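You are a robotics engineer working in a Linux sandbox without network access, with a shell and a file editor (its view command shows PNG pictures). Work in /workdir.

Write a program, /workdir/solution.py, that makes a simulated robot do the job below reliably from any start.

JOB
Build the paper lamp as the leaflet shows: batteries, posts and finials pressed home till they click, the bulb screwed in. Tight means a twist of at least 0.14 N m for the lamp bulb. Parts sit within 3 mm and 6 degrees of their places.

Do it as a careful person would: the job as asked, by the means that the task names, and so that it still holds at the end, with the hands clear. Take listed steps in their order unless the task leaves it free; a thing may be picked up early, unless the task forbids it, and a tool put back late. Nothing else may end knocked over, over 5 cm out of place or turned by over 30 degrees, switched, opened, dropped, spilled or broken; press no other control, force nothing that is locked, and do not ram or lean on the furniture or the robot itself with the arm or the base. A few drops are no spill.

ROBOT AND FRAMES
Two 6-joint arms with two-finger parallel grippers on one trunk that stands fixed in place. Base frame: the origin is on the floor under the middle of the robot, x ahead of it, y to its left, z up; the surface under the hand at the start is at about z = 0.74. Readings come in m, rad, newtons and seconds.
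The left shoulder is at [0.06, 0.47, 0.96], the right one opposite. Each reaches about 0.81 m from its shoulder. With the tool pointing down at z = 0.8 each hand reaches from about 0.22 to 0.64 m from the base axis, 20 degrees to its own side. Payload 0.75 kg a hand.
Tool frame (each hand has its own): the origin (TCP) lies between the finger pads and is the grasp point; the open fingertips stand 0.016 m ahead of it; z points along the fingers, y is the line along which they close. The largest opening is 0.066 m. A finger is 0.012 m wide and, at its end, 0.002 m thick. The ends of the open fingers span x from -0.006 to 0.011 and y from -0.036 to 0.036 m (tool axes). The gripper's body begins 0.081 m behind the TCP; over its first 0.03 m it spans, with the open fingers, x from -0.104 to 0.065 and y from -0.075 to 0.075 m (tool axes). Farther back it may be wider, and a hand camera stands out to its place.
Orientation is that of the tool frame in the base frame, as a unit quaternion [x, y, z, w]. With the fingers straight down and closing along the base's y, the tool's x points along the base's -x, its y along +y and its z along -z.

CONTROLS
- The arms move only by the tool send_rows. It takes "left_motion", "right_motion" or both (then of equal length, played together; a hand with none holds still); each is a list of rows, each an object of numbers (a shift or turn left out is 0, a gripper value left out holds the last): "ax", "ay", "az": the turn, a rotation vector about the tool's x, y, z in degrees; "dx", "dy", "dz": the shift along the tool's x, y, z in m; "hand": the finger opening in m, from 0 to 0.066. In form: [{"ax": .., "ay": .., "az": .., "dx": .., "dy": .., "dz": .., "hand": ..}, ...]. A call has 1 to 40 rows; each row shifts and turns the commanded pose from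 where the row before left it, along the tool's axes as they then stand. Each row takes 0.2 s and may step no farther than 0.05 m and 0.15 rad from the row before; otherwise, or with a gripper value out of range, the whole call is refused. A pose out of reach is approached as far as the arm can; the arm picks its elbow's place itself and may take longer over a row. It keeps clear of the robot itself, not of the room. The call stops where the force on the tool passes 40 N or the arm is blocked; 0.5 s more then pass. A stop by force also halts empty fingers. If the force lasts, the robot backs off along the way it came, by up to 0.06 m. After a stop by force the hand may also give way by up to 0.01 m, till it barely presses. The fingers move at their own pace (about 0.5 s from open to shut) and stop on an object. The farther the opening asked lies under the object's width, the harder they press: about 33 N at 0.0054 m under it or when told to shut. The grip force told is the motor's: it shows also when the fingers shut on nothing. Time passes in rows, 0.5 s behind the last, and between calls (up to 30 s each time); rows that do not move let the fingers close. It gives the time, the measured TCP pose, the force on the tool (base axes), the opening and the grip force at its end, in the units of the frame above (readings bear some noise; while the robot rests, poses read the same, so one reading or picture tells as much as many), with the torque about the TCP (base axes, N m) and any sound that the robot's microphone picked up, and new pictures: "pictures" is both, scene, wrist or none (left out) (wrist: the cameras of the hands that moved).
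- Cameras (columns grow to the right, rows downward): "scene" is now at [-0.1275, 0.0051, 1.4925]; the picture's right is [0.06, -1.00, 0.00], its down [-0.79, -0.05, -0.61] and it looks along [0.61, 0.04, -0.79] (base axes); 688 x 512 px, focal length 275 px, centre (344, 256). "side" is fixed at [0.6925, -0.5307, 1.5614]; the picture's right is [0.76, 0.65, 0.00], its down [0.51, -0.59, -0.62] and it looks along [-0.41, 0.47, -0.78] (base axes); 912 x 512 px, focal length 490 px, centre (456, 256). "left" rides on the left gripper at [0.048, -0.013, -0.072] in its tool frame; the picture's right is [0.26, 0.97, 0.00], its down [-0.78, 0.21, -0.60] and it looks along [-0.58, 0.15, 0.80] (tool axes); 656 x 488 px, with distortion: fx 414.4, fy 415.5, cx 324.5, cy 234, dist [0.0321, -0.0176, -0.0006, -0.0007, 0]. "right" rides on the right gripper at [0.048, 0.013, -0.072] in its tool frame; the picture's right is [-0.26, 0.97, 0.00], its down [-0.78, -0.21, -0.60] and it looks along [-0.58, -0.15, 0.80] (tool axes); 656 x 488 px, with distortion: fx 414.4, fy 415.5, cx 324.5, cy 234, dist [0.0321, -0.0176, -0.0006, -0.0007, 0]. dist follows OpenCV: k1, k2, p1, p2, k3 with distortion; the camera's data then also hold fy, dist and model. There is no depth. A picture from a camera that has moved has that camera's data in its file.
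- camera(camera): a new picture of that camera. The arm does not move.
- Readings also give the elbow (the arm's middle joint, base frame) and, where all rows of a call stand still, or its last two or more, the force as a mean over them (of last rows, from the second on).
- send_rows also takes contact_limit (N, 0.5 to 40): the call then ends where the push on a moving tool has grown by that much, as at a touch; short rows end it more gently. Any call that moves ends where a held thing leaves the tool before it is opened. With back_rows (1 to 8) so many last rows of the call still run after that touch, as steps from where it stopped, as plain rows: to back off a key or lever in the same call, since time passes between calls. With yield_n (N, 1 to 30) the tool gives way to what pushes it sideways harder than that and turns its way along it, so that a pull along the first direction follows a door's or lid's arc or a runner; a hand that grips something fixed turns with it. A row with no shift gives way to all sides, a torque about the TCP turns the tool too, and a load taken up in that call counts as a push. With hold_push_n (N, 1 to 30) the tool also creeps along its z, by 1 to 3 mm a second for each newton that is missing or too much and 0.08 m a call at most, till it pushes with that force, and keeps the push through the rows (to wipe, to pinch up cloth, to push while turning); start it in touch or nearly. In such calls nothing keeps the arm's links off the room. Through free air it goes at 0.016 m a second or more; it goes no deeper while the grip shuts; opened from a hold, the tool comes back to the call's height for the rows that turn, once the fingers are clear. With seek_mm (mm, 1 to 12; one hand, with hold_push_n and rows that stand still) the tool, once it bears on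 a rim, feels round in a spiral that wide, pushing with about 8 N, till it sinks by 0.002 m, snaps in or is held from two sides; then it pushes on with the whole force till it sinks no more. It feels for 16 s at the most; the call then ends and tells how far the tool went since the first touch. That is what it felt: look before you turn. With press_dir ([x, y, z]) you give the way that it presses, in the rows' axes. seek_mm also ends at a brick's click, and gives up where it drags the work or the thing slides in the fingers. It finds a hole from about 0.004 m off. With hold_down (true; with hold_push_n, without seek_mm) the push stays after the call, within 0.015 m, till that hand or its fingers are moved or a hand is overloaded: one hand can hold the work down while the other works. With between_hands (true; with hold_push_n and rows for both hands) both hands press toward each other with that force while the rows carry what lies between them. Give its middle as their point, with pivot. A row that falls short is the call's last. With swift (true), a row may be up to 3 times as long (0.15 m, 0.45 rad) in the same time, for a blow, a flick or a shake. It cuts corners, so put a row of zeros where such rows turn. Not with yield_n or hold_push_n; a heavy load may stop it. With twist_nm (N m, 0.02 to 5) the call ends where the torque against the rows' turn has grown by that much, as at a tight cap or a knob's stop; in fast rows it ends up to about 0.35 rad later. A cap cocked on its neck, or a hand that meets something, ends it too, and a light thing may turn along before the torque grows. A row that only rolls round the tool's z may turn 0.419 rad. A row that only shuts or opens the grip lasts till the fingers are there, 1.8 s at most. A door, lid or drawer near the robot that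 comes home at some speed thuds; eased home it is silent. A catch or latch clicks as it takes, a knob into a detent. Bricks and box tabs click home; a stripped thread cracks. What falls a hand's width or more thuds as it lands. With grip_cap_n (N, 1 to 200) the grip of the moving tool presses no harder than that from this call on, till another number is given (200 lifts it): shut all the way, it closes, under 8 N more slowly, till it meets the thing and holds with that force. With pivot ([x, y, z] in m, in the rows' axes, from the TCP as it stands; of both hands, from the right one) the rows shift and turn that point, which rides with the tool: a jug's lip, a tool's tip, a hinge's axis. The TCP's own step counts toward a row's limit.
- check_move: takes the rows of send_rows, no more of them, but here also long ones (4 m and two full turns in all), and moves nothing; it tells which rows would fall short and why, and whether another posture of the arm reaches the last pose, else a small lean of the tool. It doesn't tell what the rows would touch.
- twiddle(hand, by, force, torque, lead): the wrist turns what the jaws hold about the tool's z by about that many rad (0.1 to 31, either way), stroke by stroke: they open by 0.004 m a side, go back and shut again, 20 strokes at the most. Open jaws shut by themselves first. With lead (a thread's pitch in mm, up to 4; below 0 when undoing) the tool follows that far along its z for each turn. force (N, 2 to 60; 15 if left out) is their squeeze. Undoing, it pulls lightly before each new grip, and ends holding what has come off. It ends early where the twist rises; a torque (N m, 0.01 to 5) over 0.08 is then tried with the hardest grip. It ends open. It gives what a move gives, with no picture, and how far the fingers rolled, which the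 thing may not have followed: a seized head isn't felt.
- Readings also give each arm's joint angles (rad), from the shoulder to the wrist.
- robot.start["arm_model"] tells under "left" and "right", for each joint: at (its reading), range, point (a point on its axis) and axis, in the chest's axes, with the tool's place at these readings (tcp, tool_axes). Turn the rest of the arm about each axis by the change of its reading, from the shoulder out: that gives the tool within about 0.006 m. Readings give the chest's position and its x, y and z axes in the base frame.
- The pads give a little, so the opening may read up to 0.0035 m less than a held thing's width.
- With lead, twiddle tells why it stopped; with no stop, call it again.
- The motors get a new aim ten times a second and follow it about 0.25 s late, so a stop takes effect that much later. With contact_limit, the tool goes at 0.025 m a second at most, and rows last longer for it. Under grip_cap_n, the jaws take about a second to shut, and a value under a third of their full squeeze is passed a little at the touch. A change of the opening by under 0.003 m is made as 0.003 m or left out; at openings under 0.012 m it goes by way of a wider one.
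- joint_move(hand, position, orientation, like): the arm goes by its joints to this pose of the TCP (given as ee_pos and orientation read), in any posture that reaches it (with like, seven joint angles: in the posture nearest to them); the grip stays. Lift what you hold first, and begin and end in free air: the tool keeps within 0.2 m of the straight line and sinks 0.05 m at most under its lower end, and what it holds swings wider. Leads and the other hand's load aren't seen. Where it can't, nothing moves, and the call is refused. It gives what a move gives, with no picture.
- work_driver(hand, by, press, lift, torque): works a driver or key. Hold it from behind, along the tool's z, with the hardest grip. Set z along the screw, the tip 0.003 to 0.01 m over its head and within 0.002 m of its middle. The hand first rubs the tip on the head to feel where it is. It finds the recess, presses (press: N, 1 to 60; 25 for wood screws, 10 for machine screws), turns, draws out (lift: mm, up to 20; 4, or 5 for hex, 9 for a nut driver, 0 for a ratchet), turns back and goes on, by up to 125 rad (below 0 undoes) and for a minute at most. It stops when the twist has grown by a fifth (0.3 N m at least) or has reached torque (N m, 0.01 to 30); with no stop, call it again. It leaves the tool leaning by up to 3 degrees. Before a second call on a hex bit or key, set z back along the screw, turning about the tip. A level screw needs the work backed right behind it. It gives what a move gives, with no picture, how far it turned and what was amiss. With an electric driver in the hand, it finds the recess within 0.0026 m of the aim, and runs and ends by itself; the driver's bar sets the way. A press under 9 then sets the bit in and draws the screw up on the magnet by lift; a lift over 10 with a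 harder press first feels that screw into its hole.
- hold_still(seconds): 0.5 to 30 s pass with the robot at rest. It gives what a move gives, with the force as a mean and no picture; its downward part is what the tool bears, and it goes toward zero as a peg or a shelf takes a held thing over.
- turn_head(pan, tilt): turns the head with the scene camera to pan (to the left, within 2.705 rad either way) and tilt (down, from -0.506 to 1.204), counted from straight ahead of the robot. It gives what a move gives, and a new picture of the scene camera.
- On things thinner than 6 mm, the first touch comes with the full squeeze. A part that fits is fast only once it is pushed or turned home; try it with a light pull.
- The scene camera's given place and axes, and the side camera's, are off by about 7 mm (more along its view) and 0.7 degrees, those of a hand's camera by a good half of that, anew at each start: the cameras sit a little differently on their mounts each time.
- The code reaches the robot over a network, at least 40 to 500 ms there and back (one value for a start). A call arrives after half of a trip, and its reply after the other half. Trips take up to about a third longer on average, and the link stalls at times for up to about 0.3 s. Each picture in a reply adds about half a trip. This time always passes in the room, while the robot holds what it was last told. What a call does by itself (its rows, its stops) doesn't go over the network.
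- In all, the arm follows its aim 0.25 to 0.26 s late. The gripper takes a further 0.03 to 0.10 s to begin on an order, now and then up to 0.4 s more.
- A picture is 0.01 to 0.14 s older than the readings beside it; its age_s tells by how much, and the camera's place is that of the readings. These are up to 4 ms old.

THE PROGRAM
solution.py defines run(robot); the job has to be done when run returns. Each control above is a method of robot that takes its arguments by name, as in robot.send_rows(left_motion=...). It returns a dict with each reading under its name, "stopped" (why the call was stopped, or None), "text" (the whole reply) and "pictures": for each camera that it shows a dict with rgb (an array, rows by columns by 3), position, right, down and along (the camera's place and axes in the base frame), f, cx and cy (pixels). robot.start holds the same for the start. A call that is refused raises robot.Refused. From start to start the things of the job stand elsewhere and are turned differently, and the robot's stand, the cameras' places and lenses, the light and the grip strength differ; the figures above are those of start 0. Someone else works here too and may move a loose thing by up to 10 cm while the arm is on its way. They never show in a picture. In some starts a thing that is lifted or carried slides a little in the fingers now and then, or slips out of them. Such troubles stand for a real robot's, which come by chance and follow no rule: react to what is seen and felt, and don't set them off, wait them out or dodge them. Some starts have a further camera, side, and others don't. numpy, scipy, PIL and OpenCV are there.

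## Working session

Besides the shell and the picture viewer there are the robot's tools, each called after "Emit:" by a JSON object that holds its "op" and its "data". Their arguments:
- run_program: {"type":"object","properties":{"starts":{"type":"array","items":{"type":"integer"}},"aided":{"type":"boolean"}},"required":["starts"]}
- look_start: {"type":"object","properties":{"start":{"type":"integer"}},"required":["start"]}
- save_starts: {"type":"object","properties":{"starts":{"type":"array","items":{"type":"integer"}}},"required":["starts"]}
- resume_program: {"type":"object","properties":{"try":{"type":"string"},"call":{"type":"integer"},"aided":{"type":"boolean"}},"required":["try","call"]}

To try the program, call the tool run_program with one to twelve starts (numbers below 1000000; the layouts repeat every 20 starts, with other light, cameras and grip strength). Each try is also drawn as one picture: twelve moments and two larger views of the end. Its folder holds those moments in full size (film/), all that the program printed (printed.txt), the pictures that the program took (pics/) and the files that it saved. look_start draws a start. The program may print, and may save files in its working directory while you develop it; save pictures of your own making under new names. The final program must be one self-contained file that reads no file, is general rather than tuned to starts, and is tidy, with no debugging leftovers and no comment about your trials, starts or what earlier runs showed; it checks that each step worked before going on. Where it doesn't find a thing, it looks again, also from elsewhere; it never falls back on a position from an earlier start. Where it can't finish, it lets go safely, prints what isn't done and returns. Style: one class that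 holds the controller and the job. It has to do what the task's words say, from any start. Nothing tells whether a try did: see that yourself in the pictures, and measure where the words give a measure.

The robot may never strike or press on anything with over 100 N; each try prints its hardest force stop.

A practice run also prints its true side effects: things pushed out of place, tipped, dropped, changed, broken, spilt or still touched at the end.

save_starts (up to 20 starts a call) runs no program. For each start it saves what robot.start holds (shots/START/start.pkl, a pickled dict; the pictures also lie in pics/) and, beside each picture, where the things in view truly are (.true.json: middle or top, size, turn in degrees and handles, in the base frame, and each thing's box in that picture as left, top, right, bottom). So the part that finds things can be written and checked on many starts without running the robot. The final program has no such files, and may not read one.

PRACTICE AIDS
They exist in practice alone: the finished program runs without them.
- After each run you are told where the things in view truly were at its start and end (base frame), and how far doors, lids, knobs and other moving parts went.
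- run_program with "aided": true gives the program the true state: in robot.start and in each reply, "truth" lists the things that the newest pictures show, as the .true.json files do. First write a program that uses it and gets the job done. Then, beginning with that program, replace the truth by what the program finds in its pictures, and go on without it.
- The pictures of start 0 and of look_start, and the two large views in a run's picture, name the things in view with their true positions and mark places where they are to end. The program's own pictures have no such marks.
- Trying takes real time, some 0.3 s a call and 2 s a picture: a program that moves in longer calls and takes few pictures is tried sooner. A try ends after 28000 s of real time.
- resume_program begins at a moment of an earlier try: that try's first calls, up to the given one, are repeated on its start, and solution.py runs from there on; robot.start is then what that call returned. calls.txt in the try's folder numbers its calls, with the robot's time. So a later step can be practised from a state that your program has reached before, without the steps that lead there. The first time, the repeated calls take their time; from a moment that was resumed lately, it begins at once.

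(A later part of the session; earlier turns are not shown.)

```bash
cd /workdir && sed -n 1,340p src/job.py
```

```text
    def park(self, arm):
        if np.abs(arm.joints - PARKED).max() > 0.1:
            self.travel(arm, PARKED)

    # ------------------------------------------------------------ planning

    @property
    def margin(self):
        """The room that a plan has to leave; less after each setback."""
        return 0.0025 * 0.7 ** self.setbacks

    def best_pose(self, arm, poses, jaws, rise, things, margin):
        """Of these poses of the tool, the merit and number of the one where a part is best taken or left.

        After setbacks chance has a say, so that other ways get tried."""
        options, best = [], None
        skin = np.vstack([fingers_skin(jaws.opening), fingers_skin(jaws.width)])
        for number, T in enumerate(poses):
            stops = [self.joints_for(arm, T)]
            if slack(stops[0]) > 20 * margin:
                stops += [self.joints_for(arm, near) for near in (T @ shift(0, 0, -BACK), shift(0, 0, rise) @ T)]
                if min(map(slack, stops)) > 20 * margin and np.ptp(stops, axis=0).max() < 1.4:
                    luck = self.rng.normal(0, 0.1 * self.setbacks)
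                    options.append((min(*map(slack, stops), 0.4) / 0.4 + 0.2 * slack(stops[0]) + luck, number, stops))
        for ease, number, stops in sorted(options, key=lambda option: -option[0]):
            if best is not None and ease + 1 < best[0]:
                break
            fingers = moved(shift(*(0.0045 * poses[number][2, :3])), skin)
            room = min(self.clearance(arm, q, things, fingers) for q in stops)
            if room > margin and (best is None or ease + min(room / 0.008, 1) > best[0]):
                best = ease + min(room / 0.008, 1), number
        return best

    def picks(self, arm, kind, T, choice, things):
        """The grips out of the choice, each turned its best way, with which the arm can take a part that lies at T."""
        found = []
        for bonus, grip in choice:
            turned = [G for G in kind.ways @ grip if abs(T[2] @ G[:, 1]) < kind.askew and T[2] @ G[:, 2] < 0.2]
            best = self.best_pose(arm, [T @ G for G in turned], jaws_for(kind, grip), kind.lift, things, 0.8 * self.margin)
            if best is not None:
                found.append(Record(merit=best[0] + bonus, arm=arm, grip=turned[best[1]]))
        return found

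    def holds_on(self, part):
        """The ways in which the free hands can take a part."""
        things = self.surroundings(self.left, [part], other_arm=False)
        return [hold for arm in self.arms if arm.held is None
                for hold in self.picks(arm, part.model, placed(part), part.model.grips, things)]

    def ending(self, arm, part, grip, seat, margin):
        """How well the arm can seat a part that it holds so, turned which way, and how far the part slides by itself."""
        kind, things = part.model, self.surroundings(arm, [part], other_arm=False)
        goals = seat @ kind.ways
        for slide in kind.slides:
            poses = [shift(0, 0, slide) @ self.base.T @ goal @ grip for goal in goals]
            best = self.best_pose(arm, poses, jaws_for(kind, grip), kind.hover + 0.02 - slide, things, margin)
            if best is not None:
                return Record(merit=best[0] - 50 * slide, goal=goals[best[1]], slide=slide)
        return None

    def plans(self, part, holds, seat, margin):
        """Ways to get a part to its seat from these holds, each with the step that follows the taking."""
        direct = [Record(merit=hold.merit + end.merit - 4 * hold.arm.stuck, part=part, hold=hold,
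                         step=partial(self.put_in, hold.arm, end.goal, end.slide))
                  for hold in holds for end in [self.ending(hold.arm, part, hold.grip, seat, margin)] if end]
        if not holds or any(plan.hold.arm.stuck < 2 for plan in direct):
            return direct
        ends = [Record(merit=bonus + end.merit, arm=arm, grip=grip) for arm in self.arms for bonus, grip in part.model.grips
                for end in [self.ending(arm, part, grip, seat, self.margin)] if end]
        holds, ends = (sorted(options, key=lambda option: -option.merit) for options in (holds, ends))
        return (self.plan_rests if part.model.lays else self.plan_passes)(part, holds, ends, margin) or direct

    def resting_places(self, part):
        """Chance poses in which the part could rest on a free spot of the mat."""
        kind, things = part.model, self.surroundings(self.left, [part, self.fixtures[0]], other_arm=False)
        spots = [(x, y) for x in np.arange(-0.215, 0.07, 0.015) for y in np.arange(-0.37, 0.38, 0.015)
                 if gap(np.array([[x, y, 0.02, 0.0], [x, y, 0.04, 0.0]]), things, 0.15) > kind.radius + 0.01]
        for _ in range(3000 * bool(spots)):
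            R, height, _ = kind.rests[self.rng.integers(max(kind.lays, 1))]
            yield pose(rz(self.rng.uniform(0, 2 * np.pi)) @ R, (*self.rng.choice(spots), height)) @ shift(*-np.array(kind.heart))

    def layings(self, hold, kind, T, things):
        """The merit and the part's pose, if it can be laid down at T from this hold."""
        squared = pose(rz(np.arctan2(hold.grip[0, 1], hold.grip[1, 1]))) @ hold.grip if len(kind.ways) > 4 else hold.grip
        return [(put.merit, T @ put.grip @ inverse(hold.grip)) for put in self.picks(hold.arm, kind, T, [(0, squared)], things)]

    def plan_rests(self, part, holds, ends, margin):
        """Ways to lay the part down on the mat so that it can be taken anew with one of these grips."""
        kind, things, plans = part.model, self.surroundings(self.left, [part], other_arm=False), []
        for trial, T in enumerate(self.resting_places(part)):
            if len(plans) * trial > 1500:
                break
            hold = holds[int(len(holds) * self.rng.random() ** 2)]
            for merit, rest in self.layings(hold, kind, T, things):
                later = [pick.merit + end.merit for end in ends[:10] for pick in self.picks(end.arm, kind, T, [(0, end.grip)], things)]
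                if later:
                    plans.append(Record(merit=(hold.merit + merit + max(later)) / 2 - 4, part=part, hold=hold,
                                        step=partial(self.lay_down, hold.arm, rest)))
        return plans

    def plan_passes(self, part, holds, ends, margin):
        """Ways to pass the part to the other hand, which takes it with one of these grips."""
        kind, things, plans = part.model, self.surroundings(self.left, [part], other_arm=False), []
        pairs = [(hold, end, grip) for hold in holds for end in ends if end.arm is not hold.arm for grip in kind.ways @ end.grip]
        taker = np.vstack([fingers_skin(kind.opening), GRIPPER_SKIN])
        for hold, end, grip in sorted(pairs, key=lambda pair: -pair[0].merit - pair[1].merit):
            if hold.grip[:3, 2] @ grip[:3, 2] > 0.5:
                continue
            if gap(moved(grip, taker), obstacles(hand_boxes(hold.grip, kind.opening))) < 0.008 + margin:
                continue
            places = []
            for T in (pose(rz(turn), place) for place in MEETING_PLACES for turn in ALL_WAYS):
                stops = [(arm, self.joints_for(arm, T @ G @ shift(0, 0, -back)))
                         for arm, G in ((hold.arm, hold.grip), (end.arm, grip)) for back in (0, BACK)]
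                places.append((min(slack(q) for _, q in stops), T, stops))
            for ease, T, stops in sorted(places, key=lambda place: -place[0])[:12]:
                room = min(gap(moved(T, shell(kind.boxes, 0.02)), things),
                           *(self.clearance(arm, q, things, fingers_skin(kind.opening)) for arm, q in stops))
                if ease > 48 * self.margin and room > 0.02:
                    plans.append(Record(merit=hold.merit + end.merit + min(ease, 0.4) - 4, part=part, hold=hold,
                                        step=partial(self.pass_over, hold.arm, T, grip)))
                    break
            if len(plans) > 3:
                break
        return plans

    def panel_ease(self, T):
        """The joints' slack at the panel that is hardest to reach when the base lies at T."""
        return max(merit + min(slack(self.joints_for(arm, shift(0, 0, height) @ T @ PANEL.seats[0] @ way @ grip)) for height in (0, PANEL.hover))
                   for arm in self.arms for way in PANEL.ways for merit, grip in FAR_PANEL_GRIPS)

    # ------------------------------------------------------------ finding

    def view(self, arm, spot, distance, heading, pitch):
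        """Brings the arm's camera to look at a spot, as near to this direction as it gets."""
        wish = rz(heading) @ ry(pitch) @ [1, 0, 0]
        self.travel(arm, self.vantage(arm, [spot], distance, lambda along: 4 * along @ wish), OPEN)

    def visit(self, spot, pitch):
        """Brings a free hand near enough to look at a spot from a chance side, and tells which hand."""
        arm = self.left if spot[1] + self.rng.normal(0, 0.06) > 0 else self.right
        arm = arm if arm.held is None else self.other(arm)
        self.attempt(self.view, arm, spot, 0.25, self.rng.uniform(0, 2 * np.pi), pitch)
        return arm

    def survey(self):
        """Finds the kit and the loose parts, and learns the arms' errors on the way."""
        self.locate_kit()
        for arm in self.arms:
            self.attempt(self.park, arm)
        for arm in self.arms:
            for number, (x, y, distance, heading, pitch) in enumerate(SURVEY):
                self.attempt(self.view, arm, (x, -arm.side * y, 0.035), distance, arm.side * heading, pitch)
                if number == 0:
                    self.measure_mount(arm)
                self.scan(arm)
            self.attempt(self.park, arm)
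        for kind in self.wanted():
            self.search_for(kind)

    def search_for(self, kind, near=()):
        """Looks for a missing part, first at these places, then all over the mat from changing sides."""
        spots = [place[:2] for place in near] * 3 + [(x, y) for y in (0, -0.2, -0.38, 0.2, 0.36) for x in (-0.16, 0.02)] * 2
        for x, y in spots:
            if not among(kind, self.wanted()):
                break
            self.scan(self.visit((x, y, 0.02), 1.25))

    def find_again(self, part, seat):
        """Seeks a part that has gone astray: where it last rested or in its seat if it was over these, else anywhere."""
        kind, last = part.model, apply(placed(part), part.model.heart)
        part.astray, part.missed, part.parent = False, 0, None
        goal = self.base.T @ self.nearest_way(part, seat)
        for T, sunk in ((shift(0, 0, 0.003) @ goal, 0.004), (part.origin, 0.001)):
            heart = apply(T, kind.heart)
            for _ in range(3 * (np.hypot(*(heart - last)[:2]) < 0.02)):
                part.T = T
                arm = self.visit(heart + [0, 0, 0.8 * kind.heart[2]], 0.8)
                self.doubt(part, variances(0.001, 0.001, sunk, 0.02, 0.02, 0.02))
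                if self.borne_out(self.look(arm, focus=[part]), part, 0.55):
                    part.origin = part.T
                    return
        if kind is PANEL:
            part.astray = True
            raise RuntimeError('a panel is not in sight')
        self.parts = [other for other in self.parts if other is not part]
        self.search_for(kind, [last])

    def find_base(self, *poses):
        """Finds the base anew: at one of these poses, or else anywhere near."""
        doubt, nearly = variances(0.008, 0.008, 1e-4, 1e-4, 1e-4, 0.08), variances(0.002, 0.002, 2e-4, 0.001, 0.001, 0.02)
        for _ in range(3):
            chance = [self.base.T @ nudge(self.rng.normal(0, (0.05, 0.05, 0, 0, 0, 0.15))) for _ in range(60)]
            arm = self.visit(self.base.T[:3, 3], 1.1)
            self.loosen(self.base, variances(0.003, 0.003, 0, 0, 0, 0.04))
            result = self.pin_down([arm], self.base, [(0.6, T, doubt) for T in (*poses, *chance)], nearly)
            self.note('base', self.base.T[:3, 3], logm(self.base.T[:3, :3]))
            if self.borne_out(result, self.base, 0.55):
                self.base.astray = False
                return
        raise RuntimeError('the base is not in sight')

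    def see_held(self, arm, slide=0.0003, turn=0.005, alone=False):
        """Finds anew how the part lies in the jaws, allowing for a slight slide and turn, and for a sudden large one."""
        part = arm.held
        if self.has_dropped(arm):
            raise RuntimeError(f'the {part.model.name} slipped out of the jaws')
        self.loosen(part, self.pad_doubt(part, slide, turn))
        rivals = [(0.75, part.T, self.pad_doubt(part, 0.004, 0.08)), (0.45, part.T, self.pad_doubt(part, 0.008, 0.25))]
        return self.pin_down([arm] if alone else self.arms, part, rivals, self.pad_doubt(part, 0.001, 0.02, 0.0004, part.model.twist))

    def watch(self, arm, goal):
        """Brings the other hand's camera to see the held part enter its seat, from beside this hand."""
        kind, other, across = arm.held.model, self.other(arm), arm.tool.T[:3, 1]
        arm.course = [self.over(arm, goal, height) for height in np.arange(0, kind.hover, 0.04)]
        marks = apply(self.base.T @ goal, [(x, 0, kind.entry + z) for x in (-kind.span, kind.span) for z in (0.002, 0.015)])
        self.relax(arm)
        for distance in (0.15 + kind.span, 0.26 + kind.span):
            with suppress(RuntimeError):
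                self.travel(other, self.vantage(other, marks, distance,
                                                lambda along: 1.5 * abs(along @ across) - 2 * abs(along[2] + 0.45), [arm.held]), OPEN)
                break
        else:
            self.note('no observer')
            self.park(other)
        share, amount = support(self.see_held(arm, 0.002, 0.04), [self.base])
        self.note('base share', share, amount)
        if amount > 60 and share < 0.25:
            self.base.astray = True
            raise RuntimeError('the base is not where it was')

    def nearest_way(self, part, seat):
        R = (inverse(self.base.T) @ placed(part))[:3, :3]
        return max(seat @ part.model.ways, key=lambda goal: (goal[:3, :3] * R).sum())

    def misfit(self, part, seat):
        """How far the part is beside and above its seat and how much it is askew; and whether it is on its way in."""
        D = inverse(self.base.T @ self.nearest_way(part, seat)) @ placed(part)
        beside, above = np.hypot(*D[:2, 3]), D[2, 3]
        askew = np.arccos(min(D[2, 2], 1)) if len(part.model.ways) > 4 else np.linalg.norm(logm(D[:3, :3]))
        if beside < 0.02:
            self.note('misfit', part.model.name, (D[:3, 3] * 1e3).round(1), (logm(D[:3, :3]) * 1e3).round(0))
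        return Record(beside=beside, above=above, askew=askew, inside=above < part.model.entry - 0.003 and beside < 0.005 and askew < 0.2)

    # ------------------------------------------------------------ handling

    @staticmethod
    def has_dropped(arm):
        return arm.held is not None and arm.width < max(0.4 * arm.jaws.width, arm.jaws.width - 0.006)

    def shut(self, arm, jaws):
        """Shuts the jaws, and tells whether a thing of the expected width is between them."""
        arm.jaws = jaws
        self.send(arm, [{'hand': 0.0}], grip_cap_n=jaws.squeeze)
        self.note('closed', arm.width)
        return max(0.4 * jaws.width, jaws.width - 0.004) < arm.width < jaws.width + 0.003

    def grasp(self, arm, part, grip):
        """Comes up to the part, sees that it is there, and shuts the jaws on it."""
        kind, jaws, giver = part.model, jaws_for(part.model, grip), self.holder(part)
        self.travel(arm, self.joints_for(arm, placed(part) @ grip @ shift(0, 0, -BACK)), jaws.opening)
        for back in (BACK, 0.015):
            if back < BACK:
                self.glide(arm, placed(part) @ grip @ shift(0, 0, -back), rest=1)
            if giver:
                self.see_held(giver, 0.001, 0.02)
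                continue
            if part.loose or back == BACK:
                self.loosen(part, self.resting_doubt(kind, part.T, 0.002, 0.04) if part.loose else variances(kind.play))
            result = self.look(arm, focus=[part])
            if not self.borne_out(result, part, (0.4 if part.loose else 0.27) * 0.9 ** self.setbacks, if_hidden=True):
                part.astray = True
                raise RuntimeError(f'the {kind.name} is not where it was')
            if part.loose and back == BACK and among(kind, (FINIAL, POST)) and self.reconsider(result.sights[0].view, part):
                raise RuntimeError(f'the {kind.name} lies another way round than it seemed')
        self.settle(arm, placed(part) @ grip)
        self.note('at part', arm.name, (apply(arm.tool.T, PAD) - apply(placed(part) @ grip, PAD)) * 1e3)
        if not self.shut(arm, jaws):
            part.astray = not giver
            raise RuntimeError(f'the jaws missed the {kind.name}')

    def attach(self, arm, part, grip):
        """Enters a part as held. The jaws have centred it and squared it to the pads."""
        pad = shift(*PAD)
        error = offset(arm.tool.T @ pad, placed(part) @ grip @ pad) * [1, 0, 1, 0, 1, 0]
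        part.T, part.parent, arm.held = pad @ nudge(error) @ inverse(grip @ pad), arm.tool, part
        self.doubt(part, self.pad_doubt(part, 0.001, 0.02, 0.0004, part.model.twist))

    def let_go(self, arm):
        """Opens the jaws and draws the hand back along its fingers."""
        self.relax(arm, REST_FORCE * (arm.held is not None))
        self.send(arm, [{'hand': min(max(arm.jaws.opening, arm.width + 0.008), OPEN)}, {}])
        part, arm.held, arm.jaws, arm.course, arm.stuck = arm.held, None, None, [], 0
        if part is not None:
            part.T, part.parent, part.clicked = placed(part), None, self.clicked
            self.doubt(part, variances([0.0015] * 3, [0.02] * 3))
        self.attempt(self.glide, arm, arm.tool.T @ shift(0, 0, -BACK))

    def take(self, arm, part, grip):
        self.park(self.other(arm))
        self.grasp(arm, part, grip)
        part.origin, self.clicked = placed(part), False
        self.attach(arm, part, grip)

    def lift(self, arm):
        """Lifts the held part clear of what is round it. If it sticks, it is let go."""
        part, start = arm.held, arm.tool.T.copy()
        things, skin = self.surroundings(arm), moved(placed(part), shell(part.model.boxes, 0.012))
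        height = next((height for height in np.arange(part.model.lift, 0.2, 0.01) if gap(moved(shift(0, 0, height), skin), things) > 0.003
                       or height > part.model.hover + 0.01), part.model.lift)
        for goal in np.linspace(0, height, int(height / 0.02) + 2)[1:]:
            reply = self.glide(arm, shift(0, 0, goal) @ start, step=0.004, free=False)
            self.note('lift', goal, (arm.tool.T - start)[:3, 3] * 1e3, reply[arm.name + '_force'])
            if not self.has_dropped(arm) and (reply['stopped'] or arm.tool.T[2, 3] < start[2, 3] + goal - 0.009):
                self.glide(arm, start, step=0.004, free=False)
                self.let_go(arm)
                part.astray = True
                raise RuntimeError(f'the {part.model.name} sticks')
            if self.has_dropped(arm):
                break
        self.see_held(arm, 0.001, 0.03, alone=True)

    def lay_down(self, arm, rest):
        part = arm.held
        self.travel(arm, self.joints_for(arm, shift(0, 0, part.model.lift) @ rest @ inverse(part.T)))
        self.see_held(arm, 0.001, 0.03, alone=True)
        self.glide(arm, shift(0, 0, 0.008) @ rest @ inverse(part.T), free=False)
        self.glide(arm, shift(0, 0, -0.002) @ rest @ inverse(part.T), step=0.003, rest=1, free=False)
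        self.let_go(arm)
        part.T, part.origin, part.loose = rest, rest, True
        self.doubt(part, self.resting_doubt(part.model, rest, 0.003, 0.08))
        part.astray = not self.borne_out(self.look(arm, focus=[part]), part, 0.4)

    def pass_over(self, giver, place, grip):
        part, taker = giver.held, self.other(giver)
        self.travel(giver, self.joints_for(giver, place @ inverse(part.T)))
        self.relax(giver)
        self.see_held(giver, 0.001, 0.03, alone=True)
        giver.course = [giver.tool.T]
```

```bash
cd /workdir && sed -n 340,660p src/job.py
```

```text
        giver.course = [giver.tool.T]
        self.grasp(taker, part, grip)
        self.attach(taker, part, grip)
        giver.held = None
        self.let_go(giver)
        self.see_held(taker, 0.0005, 0.02)
        taker.course = [taker.tool.T]
        self.park(giver)

    def over(self, arm, goal, height):
        """The pose of the tool that holds its part this high over the goal; a round part keeps its turn."""
        D = shift(0, 0, height) @ self.base.T @ goal
        if len(arm.held.model.ways) > 4:
            D[:3, :3] = upright(placed(arm.held))[:3, :3]
        return D @ inverse(arm.held.T)

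    def press(self, arm, force):
        """Presses the held part straight down for a moment, and sees where that has left it."""
        self.play(arm, [arm.joints] * 4, rest=2, force=np.linspace(0.25, 1, 4) * force, free=False)
        self.note('pressed', force, self.reply[arm.name + '_force'], self.reply[arm.name + '_wrist_torque'], self.clicked)
        self.relax(arm, REST_FORCE)
        self.loosen(self.base, variances(0.0005, 0.0005, 0, 0, 0, 0.004))
        self.see_held(arm, 0.0007, 0.02)

    def thread(self, arm, goal, height, stray):
        """Lowers the held part through the opening that it meets at this height, and tells whether it went in."""
        part, aside = arm.held, shift(*self.rng.normal(0, stray, 2), 0)
        self.glide(arm, self.over(arm, goal, height + 0.007), step=0.005, rest=1)
        self.see_held(arm)
        self.misfit(part, goal)
        depth = np.clip(0.08 * height, 0.007, 0.012)
        self.glide(arm, *(aside @ self.over(arm, goal, height + way) for way in (0.0055, -depth)), step=0.002, rest=1, free=False)
        self.see_held(arm, 0.0007, 0.03)
        for force, least in ((5, -0.002), (9, 0.001)):
            if least < height - self.misfit(part, goal).above < 0.005 and not self.clicked:
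                self.press(arm, force)
        fit = self.misfit(part, goal)
        if self.clicked or (fit.above < height - 0.0045 and fit.beside < 0.004 and fit.askew < 0.15):
            return True
        self.note('RETRY')
        self.glide(arm, shift(0, 0, height + 0.005 - min(fit.above, height)) @ arm.tool.T, step=0.004, free=False)
        self.see_held(arm, 0.0007, 0.03)
        return False

    def put_in(self, arm, goal, slide):
        """Brings the held part over its seat, threads it in and sends it home."""
        kind = arm.held.model
        self.travel(arm, self.joints_for(arm, shift(0, 0, kind.hover + 0.022) @ self.base.T @ goal @ inverse(arm.held.T)))
        self.clicked = False
        self.watch(arm, goal)
        for height in sorted({kind.hover, kind.entry}, reverse=True):
            if not any(self.thread(arm, goal, height, 0.0004 * attempt) for attempt in range(5)):
                raise RuntimeError(f'the {kind.name} does not go in')
        if kind is BULB:
            return self.let_go(arm)
        self.send_home(arm, goal, slide)

    def send_home(self, arm, goal, slide=0):
        """Lowers a part that has entered its seat to the bottom, presses it home, lets go and checks."""
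        part, kind = arm.held, arm.held.model
        above = self.misfit(part, goal).above
        while above > slide + (0.005 if kind.push else 0.002) and not self.clicked:
            step = min(above - slide, 0.032)
            self.glide(arm, self.over(arm, goal, above - step), step=0.004, rest=1, free=False)
            self.see_held(arm, 0.0007, 0.02)
            before, above = above, self.misfit(part, goal).above
            if before - above < 0.5 * step:
                break
        for force in np.array([1, 1.35, 1.7, 2.1]) * kind.push if kind.push else (4, 8):
            fit = self.misfit(part, goal)
            if not fit.inside or (self.clicked if kind.push else fit.above < 0.001 + 1.4 * slide):
                break
            self.press(arm, force)
        if not self.clicked and self.misfit(part, goal).above > kind.entry - 0.003:
            raise RuntimeError(f'the {kind.name} does not go down')
        self.let_go(arm)
        part.loose, part.origin, part.pushes = False, part.T, part.pushes + 1
        seated = variances([0.001] * 3, [0.01] * 3)
        part.astray = not self.borne_out(self.pin_down(self.arms, part, [(0.85, self.base.T @ goal, seated)], seated), part, 0.25)

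    def is_home(self, part, seat):
        fit = self.misfit(part, seat)
        if part.model is BULB or not fit.inside:
            return False
        if part.model.push:
            return part.clicked or (part.pushes > 1 and fit.above < 0.0008)
        return fit.above < 0.002 + 0.0003 * part.pushes and fit.beside < 0.003 and fit.askew < 0.08

    def fix(self, part, seat):
        """Enters a part as built in."""
        part.T, part.parent, part.done = self.nearest_way(part, seat), self.base, True
        self.doubt(part, variances([0.0003] * 3, [0.004] * 3))
        self.note('DONE', part.model.name)

    def swing(self, arm, T, bulb, width, margin):
        """Joint readings that swing the tool from T clockwise round the socket, as far as the arm gets."""
        things, path = self.surroundings(arm, [bulb], other_arm=False), []
        for turn in np.arange(18) * -0.14:
            q = self.joints_for(arm, self.base.T @ pose(rz(turn)) @ inverse(self.base.T) @ T)
            if slack(q) < margin or self.clearance(arm, q, things, fingers_skin(width)) < 0.006:
                break
            if path and np.abs(q - path[-1]).max() > 0.45:
                break
            path.append(q)
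        return path

    def stroke(self, arm, bulb):
        """Turns the bulb once, bearing down so that the base stays. Tells the twist at the end, friction and all."""
        path = self.swing(arm, arm.tool.T, bulb, BULB.width, 0.04)
        if len(path) < 4:
            raise RuntimeError('there is no room to turn the bulb')
        reply = self.play(arm, [arm.joints] * 2 + path, rest=3, force=5, free=False)
        torque = np.array(reply[arm.name + '_wrist_torque'])
        twist = torque @ (UP - forward(arm.side, arm.joints)[:3, 2]) / 2
        self.note('stroke', len(path), twist, reply[arm.name + '_force'], torque, arm.width)
        return None if reply['stopped'] else twist

    def screw_in(self, bulb, seat):
        """Turns the bulb stroke by stroke till the pads slip on it against a twist well beyond what is asked."""
        bulb.T, bulb.parent, bulb.loose = shift(0, 0, self.misfit(bulb, seat).above) @ seat, self.base, False
        starts = [(len(self.swing(arm, placed(bulb) @ grip, bulb, BULB.opening, 0.18)) - 6 * np.hypot(*grip[:2, 2]), arm, grip)
                  for arm in self.arms for _, first in BULB_TURNING_GRIPS for grip in BULB.ways @ first]
        _, arm, grip = max(starts, key=lambda start: start[0] + self.rng.normal(0, self.setbacks))
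        self.park(self.other(arm))
        self.doubt(bulb, variances(0.0005, 0.0005, 0.0015, 0.02, 0.02, 0.001))
        self.grasp(arm, bulb, grip)
        twists, tight = [], 0
        for _ in range(30):
            twist = self.stroke(arm, bulb)
            self.relax(arm)
            self.send(arm, [{'hand': BULB.opening}])
            if twist is not None:
                twists.append(twist)
                usual = np.median(twists[:max(len(twists) - 1 - tight, 1)]) if len(twists) > 3 else 0.15
                tight = tight + 1 if twist > min(usual, 0.25) + 0.17 else 0
            start = self.base.T @ shift(*bulb.T[:3, 3]) @ grip
            if twist is not None:
                self.play(arm, self.swing(arm, start, bulb, BULB.opening, 0.05)[::-2] or [arm.joints], rest=1)
            self.loosen(self.base, variances(0.0015, 0.0015, 0, 0, 0, 0.03))
            self.loosen(bulb, variances(0, 0, 0.0015, 0.003, 0.003, 0))
            self.look(arm, focus=[self.base, bulb])
            if tight >= 2 and self.misfit(bulb, seat).above < 0.0025 + 0.0005 * (tight - 2):
                self.let_go(arm)
                return self.fix(bulb, seat)
            self.misfit(bulb, seat)
            self.settle(arm, self.base.T @ shift(*bulb.T[:3, 3]) @ grip)
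            if not self.shut(arm, BULB):
                bulb.astray = True
                raise RuntimeError('the jaws missed the bulb')
        raise RuntimeError('the bulb does not get tight')

    def make_room(self):
        """Shifts and turns the base a little, if the far panel would be out of reach otherwise."""
        ease = self.panel_ease(self.base.T)
        self.note('ease', ease)
        if ease > 0.22:
            return
        built = [part for part in self.parts if rides_on(part, self.base)]
        things, skin = self.surroundings(self.left, built + self.fixtures[:1], other_arm=False), shell(BASE.boxes, 0.012)
        goals = []
        for x, y, turn in product((0, -0.014, -0.028, -0.041), (-0.012, 0, 0.012), np.arange(-4, 6) * 0.092):
            T = pose(rz(turn), (x, y, 0))
            room = min(gap(moved(self.base.T @ nudge(offset(self.base.T, T) * t), skin), things) for t in (0.35, 0.7, 1))
            if room > 0.005:
                goals.append((min(self.panel_ease(T), 0.32) - np.hypot(x, y) - 0.1 * abs(turn) + 3 * min(room, 0.015) - 0.045, T))
        merit, goal = max(goals, key=lambda option: option[0], default=(ease, None))
        if merit < ease + 0.02:
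            return
        self.note('ROOM', goal[:3, 3], logm(goal[:3, :3]), merit)
        things, holds = self.surroundings(self.left, [self.base], other_arm=False), []
        for arm in [arm for arm in self.arms if arm.held is None]:
            stops = [(G, *(self.joints_for(arm, T @ G) for T in (self.base.T, goal))) for _, grip in BASE.grips for G in BASE.ways @ grip]
            choice = [G for G, first, last in stops if slack(last) > 70 * self.margin and np.abs(last - first).max() < 1.5]
            best = self.best_pose(arm, [self.base.T @ G for G in choice], BASE, 0.0, things, self.margin)
            if best is not None:
                holds.append(Record(merit=best[0], arm=arm, grip=choice[best[1]]))
        if not holds:
            raise RuntimeError('the base is out of reach')
        hold = max(holds, key=lambda hold: hold.merit)
        self.move_base(hold.arm, hold.grip, goal)

    def move_base(self, arm, grip, goal):
        """Lifts the base just off the mat by its socket, and sets it down at the goal."""
        self.park(self.other(arm))
        self.grasp(arm, self.base, grip)
        before, start, up = self.base.T, arm.tool.T.copy(), shift(0, 0, 0.003)
        end = goal @ inverse(before) @ start
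        self.base.astray = True
        for T, force in ((up @ start, -BASE_WEIGHT), (up @ end, -BASE_WEIGHT), (end, 0)):
            self.glide(arm, T, step=0.003, rest=2, force=force, free=False)
        self.base.T = pose(goal[:3, :3], (*goal[:2, 3], before[2, 3]))
        self.let_go(arm)
        self.find_base(*(before @ nudge(offset(before, self.base.T) * t) for t in (1, 0.7, 0.35, 0)))

    # ------------------------------------------------------------ the job

    def attempt(self, step, *arguments):
        """Does a step, and tells whether it went through."""
        try:
            step(*arguments)
            return True
        except (RuntimeError, np.linalg.LinAlgError, self.robot.Refused) as trouble:
            print(f'Setback: {trouble}.')
            self.note('SETBACK', trouble)
            return False

    def free_hands(self, seat=None):
        """Opens jaws that have nothing to carry."""
        for arm in self.arms:
            arm.course = []
            if self.has_dropped(arm):
                arm.held.astray = True
            if arm.jaws is not None:
                if arm.held is None or arm.held.astray or (seat is not None and self.misfit(arm.held, seat).inside):
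                    self.let_go(arm)

    def advance(self, kind, seat):
        """Does the next step toward getting a part of this kind into the seat, from wherever things are."""
        self.free_hands(seat)
        for part in self.parts[1:]:
            if not part.done:
                self.loosen(part, 0.1 * variances(part.model.play))
        if self.base.astray:
            self.find_base()
        for part in [part for part in self.parts if part.astray]:
            self.find_again(part, seat)
        spare = [part for part in self.parts if part.model is kind and not part.done]
        for arm in self.arms:
            if arm.held is not None:
                if kind is BULB and self.setbacks < 3:
                    self.make_room()
                return self.carry_on(arm, seat)
        for part in spare:
            if self.is_home(part, seat):
                return self.fix(part, seat)
            if self.misfit(part, seat).inside:
                return self.screw_in(part, seat) if kind is BULB else self.push_again(part, seat)
        plans = [plan for part in spare for plan in self.plans(part, self.holds_on(part), seat, self.margin)]
        if not plans:
            self.search_for(kind)
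            raise RuntimeError(f'no {kind.name} is within reach')
        plan = max(plans, key=lambda plan: plan.merit)
        self.note('TAKE', kind.name, plan.part.T[:3, 3], plan.hold.arm.name, 'z', plan.hold.grip[:3, 2], 'at', apply(plan.hold.grip, PAD), plan.step.func.__name__, plan.merit)
        self.take(plan.hold.arm, plan.part, plan.hold.grip)
        self.lift(plan.hold.arm)

    def carry_on(self, arm, seat):
        """Does the best next step with the part in the hand."""
        plans = self.plans(arm.held, [Record(merit=0, arm=arm, grip=inverse(arm.held.T))], seat, 0.0)
        arm.stuck += 1
        if not plans:
            raise RuntimeError(f'no way leads on with the {arm.held.model.name}')
        plan = max(plans, key=lambda plan: plan.merit)
        self.note('STEP', plan.step.func.__name__, arm.name, plan.merit, plan.step.args[-1] if plan.step.func == self.put_in else '')
        plan.step()

    def push_again(self, part, seat):
        """Grips a part that is in its seat but not home and pushes it on; if that is no use, takes it out."""
        hold = max(self.holds_on(part), key=lambda hold: hold.merit, default=None)
        if hold is None:
            raise RuntimeError(f'the {part.model.name} is not home and cannot be gripped')
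        self.note('AGAIN', part.model.name, part.pushes)
        goal, part.loose = self.nearest_way(part, seat), False
        self.take(hold.arm, part, hold.grip)
        if part.pushes > 2:
            part.pushes = 0
            return self.lift(hold.arm)
        self.watch(hold.arm, goal)
        self.send_home(hold.arm, goal)

    def built(self, kind):
        return sum(part.model is kind and part.done for part in self.parts)

    def install(self, kind, number):
        self.setbacks = 0
        for _ in range(45):
            self.setbacks += not self.attempt(self.advance, kind, kind.seats[number])
            if self.built(kind) > number:
                return
            if self.setbacks > 12:
                break
        raise RuntimeError(f'{kind.name} {number + 1} could not be put in')

    def put_away(self, arm):
        """Lays the held part back where it came from, or else on a free spot of the mat."""
        part, hold = arm.held, Record(arm=arm, grip=inverse(arm.held.T))
        things = self.surroundings(arm, other_arm=False)
        for T in [part.origin, *self.resting_places(part)]:
            for _, rest in self.layings(hold, part.model, T, things):
                if self.attempt(self.lay_down, arm, rest) or arm.held is None or self.has_dropped(arm):
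                    return

    def assemble(self):
        self.survey()
        self.attempt(self.make_room)
        for kind in STEPS:
            for number in range(len(kind.seats)):
                self.install(kind, number)

    def build(self):
        """Does the job, and leaves the hands empty and clear."""
        finished = self.attempt(self.assemble)
        self.attempt(self.free_hands)
        for arm in self.arms:
            if arm.held is not None:
                self.attempt(self.put_away, arm)
        self.attempt(self.free_hands)
        for arm in self.arms:
            if self.base is not None:
                self.attempt(self.park, arm)
        missing = [f'{len(kind.seats) - self.built(kind)} x {kind.name}' for kind in STEPS if self.built(kind) < len(kind.seats)]
        print('The lamp is built.' if finished else f'Not put in: {", ".join(missing)}.')
```

```bash
cd /workdir && cat src/model.py; cat src/dev.py; cat src/full.py
```

```text
# The kit's frame has its origin under the middle of the base, on top of the mat; x points away from the robot.
def box(x, y, z, sx, sy, sz, rounding=0.0):
    """A rounded box for keeping clear of: its middle, its inner half sizes and its rounding."""
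    return [x, y, z, sx / 2 - rounding, sy / 2 - rounding, sz / 2 - rounding, rounding]


def model(name, solids, boxes, play=(0.001, 0.001, 0.001, 0.01, 0.01, 0.01), **traits):
    """A kind of thing: its looks, its boxes and its traits.

    A part has so much play in its holder. Lying about, it shows so much area of its colour within the radius of
    its heart, and has one of its rests: an attitude, the heart's height, and turns about the vertical."""
    return Record(**vars(shape(solids)), name=name, boxes=np.array(boxes), play=play, **traits)


CORNERS = np.array([(1, 1), (1, -1), (-1, 1), (-1, -1)])
FLUSH = 0.0001
POST_STANDS = [(-0.155, 0.15 + 0.065 * k) for k in range(4)]
PANEL_STANDS = [(-0.16, -0.15 - 0.06 * k) for k in range(4)]
RINGS = [(-0.155, 0.07, 0.013, 0.0075, 0.012), (-0.155, 0.015, 0.013, 0.0075, 0.012), (-0.155, -0.06, 0.015, 0.0072, 0.014)]
RAILS = [(0.0, 0.178), (0.0, 0.262)]
TABLE_TOP, BASE_TOP, SOCKET_TOP, PITCH = -0.004, 0.03, 0.045, 0.06
WELLS = [(0.038, 0.018), (0.038, -0.018)]
LYING, ALL_WAYS = ry(np.pi / 2), np.arange(24) * np.pi / 12
LEAFLET = pose(ry(0.45), (0.125, 0, 0))
PLATFORM = box(-0.132, 0, 0.616, 0.6, 1.4, 0.4, 0.02)

GROUND = model('ground', [
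    block(0.2, 0, 0.93, 1.1, -0.03, TABLE_TOP, 'table', traced=False),
    block(-0.07, 0, 0.34, 0.82, -0.014, 0, 'mat', spacing=0.004137),
], [box(0.2, 0, -0.1 + TABLE_TOP, 1.1, 1.6, 0.2), box(-0.07, 0, -0.05, 0.34, 0.82, 0.1), box(0, 0.6, 0.04, 0.5, 0.3, 0.1)])

HOLDERS = model('holders', [
    *(block(x, y, 0.032, 0.032, -0.002, 0.018, 'pine') for x, y in POST_STANDS),
    *(block(x, y, 0.12, 0.016, -0.002, 0.02, 'pine') for x, y in PANEL_STANDS),
    *(block(x, y, 0.16, 0.01, -0.002, 0.012, 'pine') for x, y in RAILS),
    *(lathe(x, y, [(outer, -0.002), (outer, top)], 'pine') for x, y, outer, _, top in RINGS),
    *(lathe(x, y, [(inner, 0), (inner, top + FLUSH)], 'hole') for x, y, _, inner, top in RINGS),
], [*(box(x, y, 0.009, 0.032, 0.032, 0.018) for x, y in POST_STANDS),
    *(box(x, y, 0.01, 0.12, 0.016, 0.02) for x, y in PANEL_STANDS),
    *(box(x, y, 0.006, 0.16, 0.01, 0.012) for x, y in RAILS),
    *(box(x, y, 0, a * outer, b * outer, 2 * top, 0.003) for x, y, outer, _, top in RINGS for a, b in ((2, 1.2), (1.2, 2)))])

BASE = model('base', [
    block(0, 0, 0.152, 0.152, 0, BASE_TOP, 'wood'),
    block(0, 0, 0.162, 0.162, 0, 0.009, 'wood'),
    *(block(x, y, 0.0126, 0.0126, 0.02, BASE_TOP + FLUSH, 'hole') for x, y in CORNERS * PITCH),
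    *(lathe(x, y, [(0.0074, 0.02), (0.0074, BASE_TOP + FLUSH)], 'hole') for x, y in WELLS),
    lathe(0, 0, [(0.013, 0.02), (0.013, SOCKET_TOP)], 'white'),
    lathe(0, 0, [(0.0071, 0.02), (0.0071, SOCKET_TOP + FLUSH)], 'steel'),
    block(0.0223, 0, 0.0095, 0.05, 0.02, BASE_TOP + FLUSH, 'label'),
], [box(0, 0, 0.015, 0.152, 0.152, 0.03), box(0, 0, 0.0045, 0.162, 0.162, 0.009), box(0, 0, 0.03, 0.026, 0.026, 0.03, 0.004)],
    play=[0.001, 0.001, 0.0001, 0.0005, 0.0005, 0.005], heart=(0, 0, 0.03))


def rail(a, b):
    """One of the four rails that form a post's grooves, which flare at the top."""
    return loft([rectangle(a * inner, a * 0.01, b * inner, b * 0.01, z)
                 for inner, z in ((0.0028, 0.017), (0.0028, 0.14), (0.005, 0.151))], 'wood')


POST = model('post', [
    loft([rectangle(-half, half, -half, half, z) for half, z in ((0.0045, 0.0005), (0.006, 0.0025), (0.006, 0.018))], 'wood'),
    *(rail(a, b) for a, b in CORNERS),
    block(0, 0, 0.01, 0.01, 0.017, 0.151, 'wood'),
    *(block(0, 0, *sides, 0.018, 0.14, 'hole', traced=False) for sides in ((0.0194, 0.0056), (0.0056, 0.0194))),
    lathe(0, 0, [(0.0039, 0.15), (0.0039, 0.1715), (0.002, 0.175)], 'wood', sides=16),
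], [box(0, 0, 0.009, 0.012, 0.012, 0.018), box(0, 0, 0.084, 0.02, 0.02, 0.134), box(0, 0, 0.16, 0.008, 0.008, 0.03, 0.004)],
    play=[0.0003, 0.0003, 0.0003, 0.01, 0.01, 0.01], colour='wood', heart=(0, 0, 0.084), area=0.0035, radius=0.092,
    rests=[(LYING, 0.01, ALL_WAYS)])

PANEL = model('panel', [
    *(block(a * 0.0495, 0, 0.009, 0.005, 0, 0.134, 'wood') for a in (-1, 1)),
    *(block(0, 0, 0.104, 0.005, z, z + 0.0065, 'wood') for z in (0, 0.1275)),
    block(0, 0, 0.1, 0.002, 0.004, 0.13, 'paper', traced=False),
], [box(0, 0, 0.067, 0.108, 0.005, 0.134)],
    play=[0.001, 0.0005, 0.0003, 0.02, 0.001, 0.004], heart=(0, 0, 0.067), radius=0.055, rests=[(np.eye(3), 0.067, [0])])

BARS = [(0.0607, 0, 0.0306, 0.152), (-0.0607, 0, 0.0306, 0.152), (0, 0.0607, 0.152, 0.0306), (0, -0.0607, 0.152, 0.0306)]
FRAME = model('frame', [
    *(block(*bar, 0, 0.012, 'wood') for bar in BARS),
    *(lathe(x, y, [(0.0047, 0.006), (0.0047, 0.012 + FLUSH)], 'hole', sides=16) for x, y in CORNERS * PITCH),
], [box(x, y, 0.006, sx, sy, 0.012) for x, y, sx, sy in BARS],
    play=[0.002, 0.002, 0.0002, 0.001, 0.001, 0.01], colour='wood', heart=(0, 0, 0.006), area=0.016, radius=0.108,
    rests=[(np.eye(3), 0.006, ALL_WAYS / 4), (np.eye(3), 0.018, ALL_WAYS / 4)])

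BATTERY = model('battery', [
    lathe(0, 0, [(0.0068, 0), (0.0068, 0.0357)], 'green'),
    lathe(0, 0, [(0.0068, 0.0357), (0.0068, 0.0488)], 'copper'),
], [box(0, 0, 0.025, 0.014, 0.014, 0.05, 0.005)],
    colour='green', heart=(0, 0, 0.0185), area=0.0005, radius=0.032,
    rests=[(LYING, 0.007, ALL_WAYS), (np.eye(3), 0.0185, [0])])

BULB = model('bulb', [
    lathe(0, 0, [(0.0062, 0.001), (0.0062, 0.0136)], 'steel'),
    lathe(0, 0, [(0.0075, 0.0136), (0.0188, 0.0397), (0.0202, 0.046), (0.0196, 0.0578), (0.0139, 0.0658), (0.004, 0.07)], 'white'),
], [box(0, 0, 0.05, 0.04, 0.04, 0.04, 0.02), box(0, 0, 0.032, 0.03, 0.03, 0.03, 0.015), box(0, 0, 0.012, 0.014, 0.014, 0.024, 0.005)],
    colour='white', heart=(0, 0, 0.045), area=0.0015, radius=0.045,
    rests=[(ry(1.274), 0.0185, ALL_WAYS), (LYING, 0.02, ALL_WAYS), (np.eye(3), 0.046, [0])])

FINIAL = model('finial', [
    lathe(0, 0, [(0.0088, 0), (0.0088, 0.018), (0.006, 0.0212)], 'brass'),
    lathe(0, 0, [(0.0042, -FLUSH), (0.0042, 0.01)], 'hole', traced=False),
], [box(0, 0, 0.0105, 0.018, 0.018, 0.021, 0.006)],
    colour='brass', heart=(0, 0, 0.0103), area=0.00035, radius=0.014,
    rests=[(np.eye(3), 0.0103, [0]), (LYING, 0.009, ALL_WAYS), (rx(np.pi), 0.0109, [0])])

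ROOF = model('roof', [
    block(0, 0, 0.088, 0.088, 0, 0.008, 'wood', traced=False),
    loft([rectangle(-half, half, -half, half, z) for half, z in ((0.049, 0.0078), (0.049, 0.0102), (0.016, 0.023))], 'wood'),
    lathe(0, 0, [(0.0079, 0.022), (0.0079, 0.041)], 'brass'),
    lathe(0, 0, [(0.0079, 0.04), (0.0099, 0.0418), (0.0099, 0.0424), (0.008, 0.044)], 'brass'),
], [box(0, 0, 0.006, 0.098, 0.098, 0.012), box(0, 0, 0.009, 0.075, 0.075, 0.018), box(0, 0, 0.012, 0.048, 0.048, 0.024),
    box(0, 0, 0.034, 0.018, 0.018, 0.02, 0.006)],
    colour='wood', heart=(0, 0, 0.012), area=0.008, radius=0.07,
    rests=[(np.eye(3), 0.012, ALL_WAYS / 4)])

STOCK = [(FRAME, 1), (ROOF, 1), (POST, 4), (BULB, 1), (BATTERY, 2), (FINIAL, 4)]
STEPS = [BATTERY, BULB, POST, PANEL, FRAME, FINIAL, ROOF]
LAYOUT = [(BASE, pose()), (FRAME, shift(0, 0.22, 0.012)), *((POST, shift(x, y, 0.001)) for x, y in POST_STANDS),
          *((PANEL, pose(rx(-0.04), (x, y - 0.0005, 0))) for x, y in PANEL_STANDS)]


def finger(side):
    """A finger in the tool's frame, when the hand is shut."""
    def section(x0, x1, y0, y1, z):
        return rectangle(x0, x1, side * y0, side * y1, z)
    tip, middle = (-0.0015, 0.0086, 0.0, 0.002, 0.0159), (-0.016, 0.0167, 0.004, 0.0198, -0.025)
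    root = [(-0.017, 0.0177, 0.0035, 0.0208, -0.0249), (-0.029, 0.034, 0.003, 0.021, -0.06), (-0.029, 0.034, 0.003, 0.021, -0.08)]
    return model('finger', [loft([section(*tip), section(*middle)], 'finger', spacing=0.00113),
                            loft([section(*ring) for ring in root], 'finger', traced=False)],
                 [box(0.0025, side * 0.003, 0.01, 0.014, 0.006, 0.012), box(0.002, side * 0.007, -0.003, 0.023, 0.011, 0.014),
                  box(0.0005, side * 0.011, -0.018, 0.032, 0.016, 0.016), box(0.001, side * 0.013, -0.054, 0.056, 0.02, 0.056, 0.004)])


FINGERS = [finger(-1), finger(1)]
GRIPPER_BOXES = [box(0.002, 0, -0.097, 0.064, 0.15, 0.034), box(-0.083, 0, -0.115, 0.046, 0.046, 0.046, 0.008),
                 box(-0.045, 0, -0.125, 0.05, 0.036, 0.03), box(0, 0, -0.165, 0.07, 0.07, 0.14, 0.025),
                 box(0.048, 0, -0.081, 0.036, 0.052, 0.03, 0.008)]
GRIPPER = model('gripper', [block(x, y, 2 * (a + r), 2 * (b + r), z - c - r, z + c + r, 'finger', traced=False)
                            for x, y, z, a, b, c, r in GRIPPER_BOXES], GRIPPER_BOXES)


# ---------------------------------------------------------------- keeping clear

def shell(boxes, spacing, margin=0.0):
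    """Spheres (x, y, z, radius) that cover the skin of rounded boxes."""
    spheres = []
    for *middle, a, b, c, rounding in boxes:
        halves = np.array([a, b, c])
        counts = np.where(halves < 0.25 * spacing, 1, np.ceil(2 * halves / spacing) + 1).astype(int)
        grid = np.stack(np.meshgrid(*(np.linspace(-1, 1, n) * (n > 1) for n in counts)), -1).reshape(-1, 3)
        grid = grid[((np.abs(grid) == 1) | (counts == 1)).any(1)]
        spheres.append(np.c_[middle + grid * halves, np.full(len(grid), rounding + (halves * (counts == 1)).max() + margin)])
    return np.vstack(spheres)


def finger_skin():
    """Points on the finger that lies toward the tool's y, when the hand is shut."""
    sections = np.array([(-0.075, -0.024, 0.028, 0.003, 0.022), (-0.05, -0.028, 0.032, 0.003, 0.022),
                         (-0.025, -0.016, 0.0175, 0.004, 0.02), (0.016, -0.002, 0.009, 0.0, 0.0025)])
    points = []
    for z in (0.016, 0.011, 0.006, 0.0, -0.007, -0.015, -0.025, -0.037, -0.05, -0.065):
        x0, x1, y0, y1 = (np.interp(z, sections[:, 0], column) for column in sections[:, 1:].T)
        points += [(x, y, z, 0.0) for x in np.linspace(x0, x1, 3 if z > -0.02 else 5) for y in (y0, y1)]
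    return np.array(points)


FINGER_SKIN, GRIPPER_SKIN = finger_skin(), shell(GRIPPER_BOXES, 0.019, margin=0.004)


def fingers_skin(width):
    one = FINGER_SKIN + [0, width / 2, 0, 0]
    return np.vstack([one, one * [1, -1, 1, 1]])


def hand_boxes(T, width):
    return [(T, GRIPPER.boxes)] + [(T @ shift(0, side * width / 2, 0), one.boxes) for side, one in zip((-1, 1), FINGERS)]


def moved(T, spheres):
    return np.c_[apply(T, spheres[:, :3]), spheres[:, 3]]


def obstacles(placements):
    """Gathers pairs of a pose and its boxes for quick measuring."""
    axes = np.concatenate([np.tile(T[:3, :3], (len(boxes), 1, 1)) for T, boxes in placements])
    middle = np.vstack([apply(T, np.asarray(boxes)[:, :3]) for T, boxes in placements])
    sizes = np.vstack([np.asarray(boxes)[:, 3:] for _, boxes in placements])
    extent = np.einsum('mij,mj->mi', np.abs(axes), sizes[:, :3]) + sizes[:, 3:]
    return Record(axes=axes, origin=np.einsum('mi,mij->mj', middle, axes), half=sizes[:, :3], rounding=sizes[:, 3],
                  low=middle - extent, high=middle + extent)


def gap(spheres, things, enough=0.05):
    """The least distance between the spheres and the obstacles, up to what is enough."""
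    centres, radii = spheres[:, :3], spheres[:, 3:]
    near = ((things.low < (centres + radii).max(0) + enough) & (things.high > (centres - radii).min(0) - enough)).all(1)
    if not near.any():
        return enough
    out = np.abs(centres @ things.axes[near] - things.origin[near, None]) - things.half[near, None]
    x, y, z = out.transpose(2, 0, 1)
    outside = np.sqrt(np.maximum(x, 0) ** 2 + np.maximum(y, 0) ** 2 + np.maximum(z, 0) ** 2)
    distance = outside + np.minimum(np.maximum(np.maximum(x, y), z), 0) - things.rounding[near, None] - radii.T
    return min(distance.min(), enough)
import sys, time, pickle, os, traceback
cv2.setNumThreads(1)
np.set_printoptions(precision=4,suppress=True,linewidth=220)
def fmt(x):
    if isinstance(x,(float,np.floating)): return f'{x:.4g}'
    if isinstance(x,np.ndarray): return np.array2string(x,precision=4,separator=' ')
    return str(x)
class Spy:
    def __init__(s,r): s.r=r; s.n=0; s.b=None
    def __getattr__(s,k):
        f=getattr(s.r,k)
        if k in('start','Refused') or not callable(f): return f
        def g(**a):
            s.n+=1; s.last=r=f(**a)
            if s.b is not None:
                s.b.clock=r.get('clock',s.b.clock)
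                extra=[l for l in r.get('text','').split('\n') if l.strip() and not l.startswith(('left_','right_','chest','head','clock','left joints','right joints'))]
                if k in('camera','joint_move','turn_head'): extra=[l for l in extra if 'heard' in l or 'stop' in l]
                extra=[l for l in extra if 'stops so far' not in l]
                if extra: s.b.note('REPLY',k,'|'.join(extra)[:260])
            return r
        return g
class Dev(LampBuilder):
    def __init__(self,robot):
        self.out=open('dev.txt','w',buffering=1); self.log=[]; self.clock=0; self.calls=0; self.shot=0; self.t0=time.time(); self.overlays=True; self.pending=None
        super().__init__(Spy(robot)); self.robot.b=self
    def note(self,*a): print(f'[{self.robot.n} {self.clock:.0f}]',*map(fmt,a),file=self.out)
    def note_play(self,arm,path,free): self.pending=dict(path=np.array(path),free=free,learnt=arm.learnt.copy())
    def send(self,arm,rows,**o):
        q0=arm.joints.copy(); aim=arm.aim.copy(); pend,self.pending=self.pending,None
        r=super().send(arm,rows,**o); self.reply=r
        self.log.append(dict(h=arm.name,n=self.robot.n,q0=q0,aim0=aim,rows=rows,q=arm.joints.copy(),o=o,T=arm.tool.T.copy(),play=pend,r={k:v for k,v in r.items() if k!='pictures'}))
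        return r
    def measure_mount(self,arm):
        r=super().measure_mount(arm); self.note('mount',arm.name,support(r)[0],(offset(arm.mount,arm.camera.T)*1e3).round(1)); return r
    def snap(self,arm):
        v=super().snap(arm); v.call=self.robot.n; return v
    def register(self,views,focus=()):
        T0=[v.arm.tool.T.copy() for v in views]; F0=[p.T.copy() for p in focus]
        r=super().register(views,focus); self.shot+=1
        self.note('see',self.shot,*[f'{v.arm.name[0]} {(offset(T,v.arm.tool.T)*1e3).round(1).tolist()}' for v,T in zip(views,T0)],'%.2f/%d'%support(r),*[f'{p.model.name} {"%.2f/%d"%support(r,[p])} {(offset(T,p.T)*1e3).round(1).tolist()}' for p,T in zip(focus,F0)])
        if self.overlays:
            for seen in r.sights: cv2.imwrite(f'see{self.shot:03d}_{seen.view.arm.name}.jpg',draw(seen,1.5),[1,85])
        self.log.append(dict(shot=self.shot,views=[dict(call=v.call,h=v.arm.name,C=placed(v.camera),bodies=[(b.model.name,placed(b)) for b in self.bodies()]) for i,v in enumerate(views)]))
        return r
    def save(self):
        import resource
        self.note('cpu',time.process_time(),'real',time.time()-self.t0,'MB',resource.getrusage(0).ru_maxrss//1024)
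        pickle.dump(self.log,open('log.pkl','wb'))
    def checkpoint(self,name):
        self.calls=self.robot.n
        d={k:v for k,v in vars(self).items() if k not in('robot','out','log')}
        models={id(m):k for k,m in globals().items() if isinstance(m,Record) and hasattr(m,'boxes')}; models.update({id(m):f'FINGERS[{i}]' for i,m in enumerate(FINGERS)})
        class P(pickle.Pickler):
            def persistent_id(s,o): return models.get(id(o))
        with open(f'state_{name}.pkl','wb') as f: P(f).dump(d)
        self.note('CHECKPOINT',name,'call',self.calls)
    def advance(self,kind,seat):
        self.checkpoint(str(self.robot.n)); return super().advance(kind,seat)
    @classmethod
    def restore(cls,robot,path):
        class U(pickle.Unpickler):
            def persistent_load(s,k): return eval(k)
        self=cls.__new__(cls); vars(self).update(U(open(path,'rb')).load())
        self.robot=Spy(robot); self.robot.n=self.calls; self.robot.b=self; self.out=open('dev.txt','w',buffering=1); self.log=[]; self.t0=time.time()
        return self
def guarded(b,f):
    try: f(b)
    except Exception: b.note(traceback.format_exc()); print(traceback.format_exc()[-300:])
    b.save()
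def run(robot): guarded(Dev(robot),Dev.build)
```

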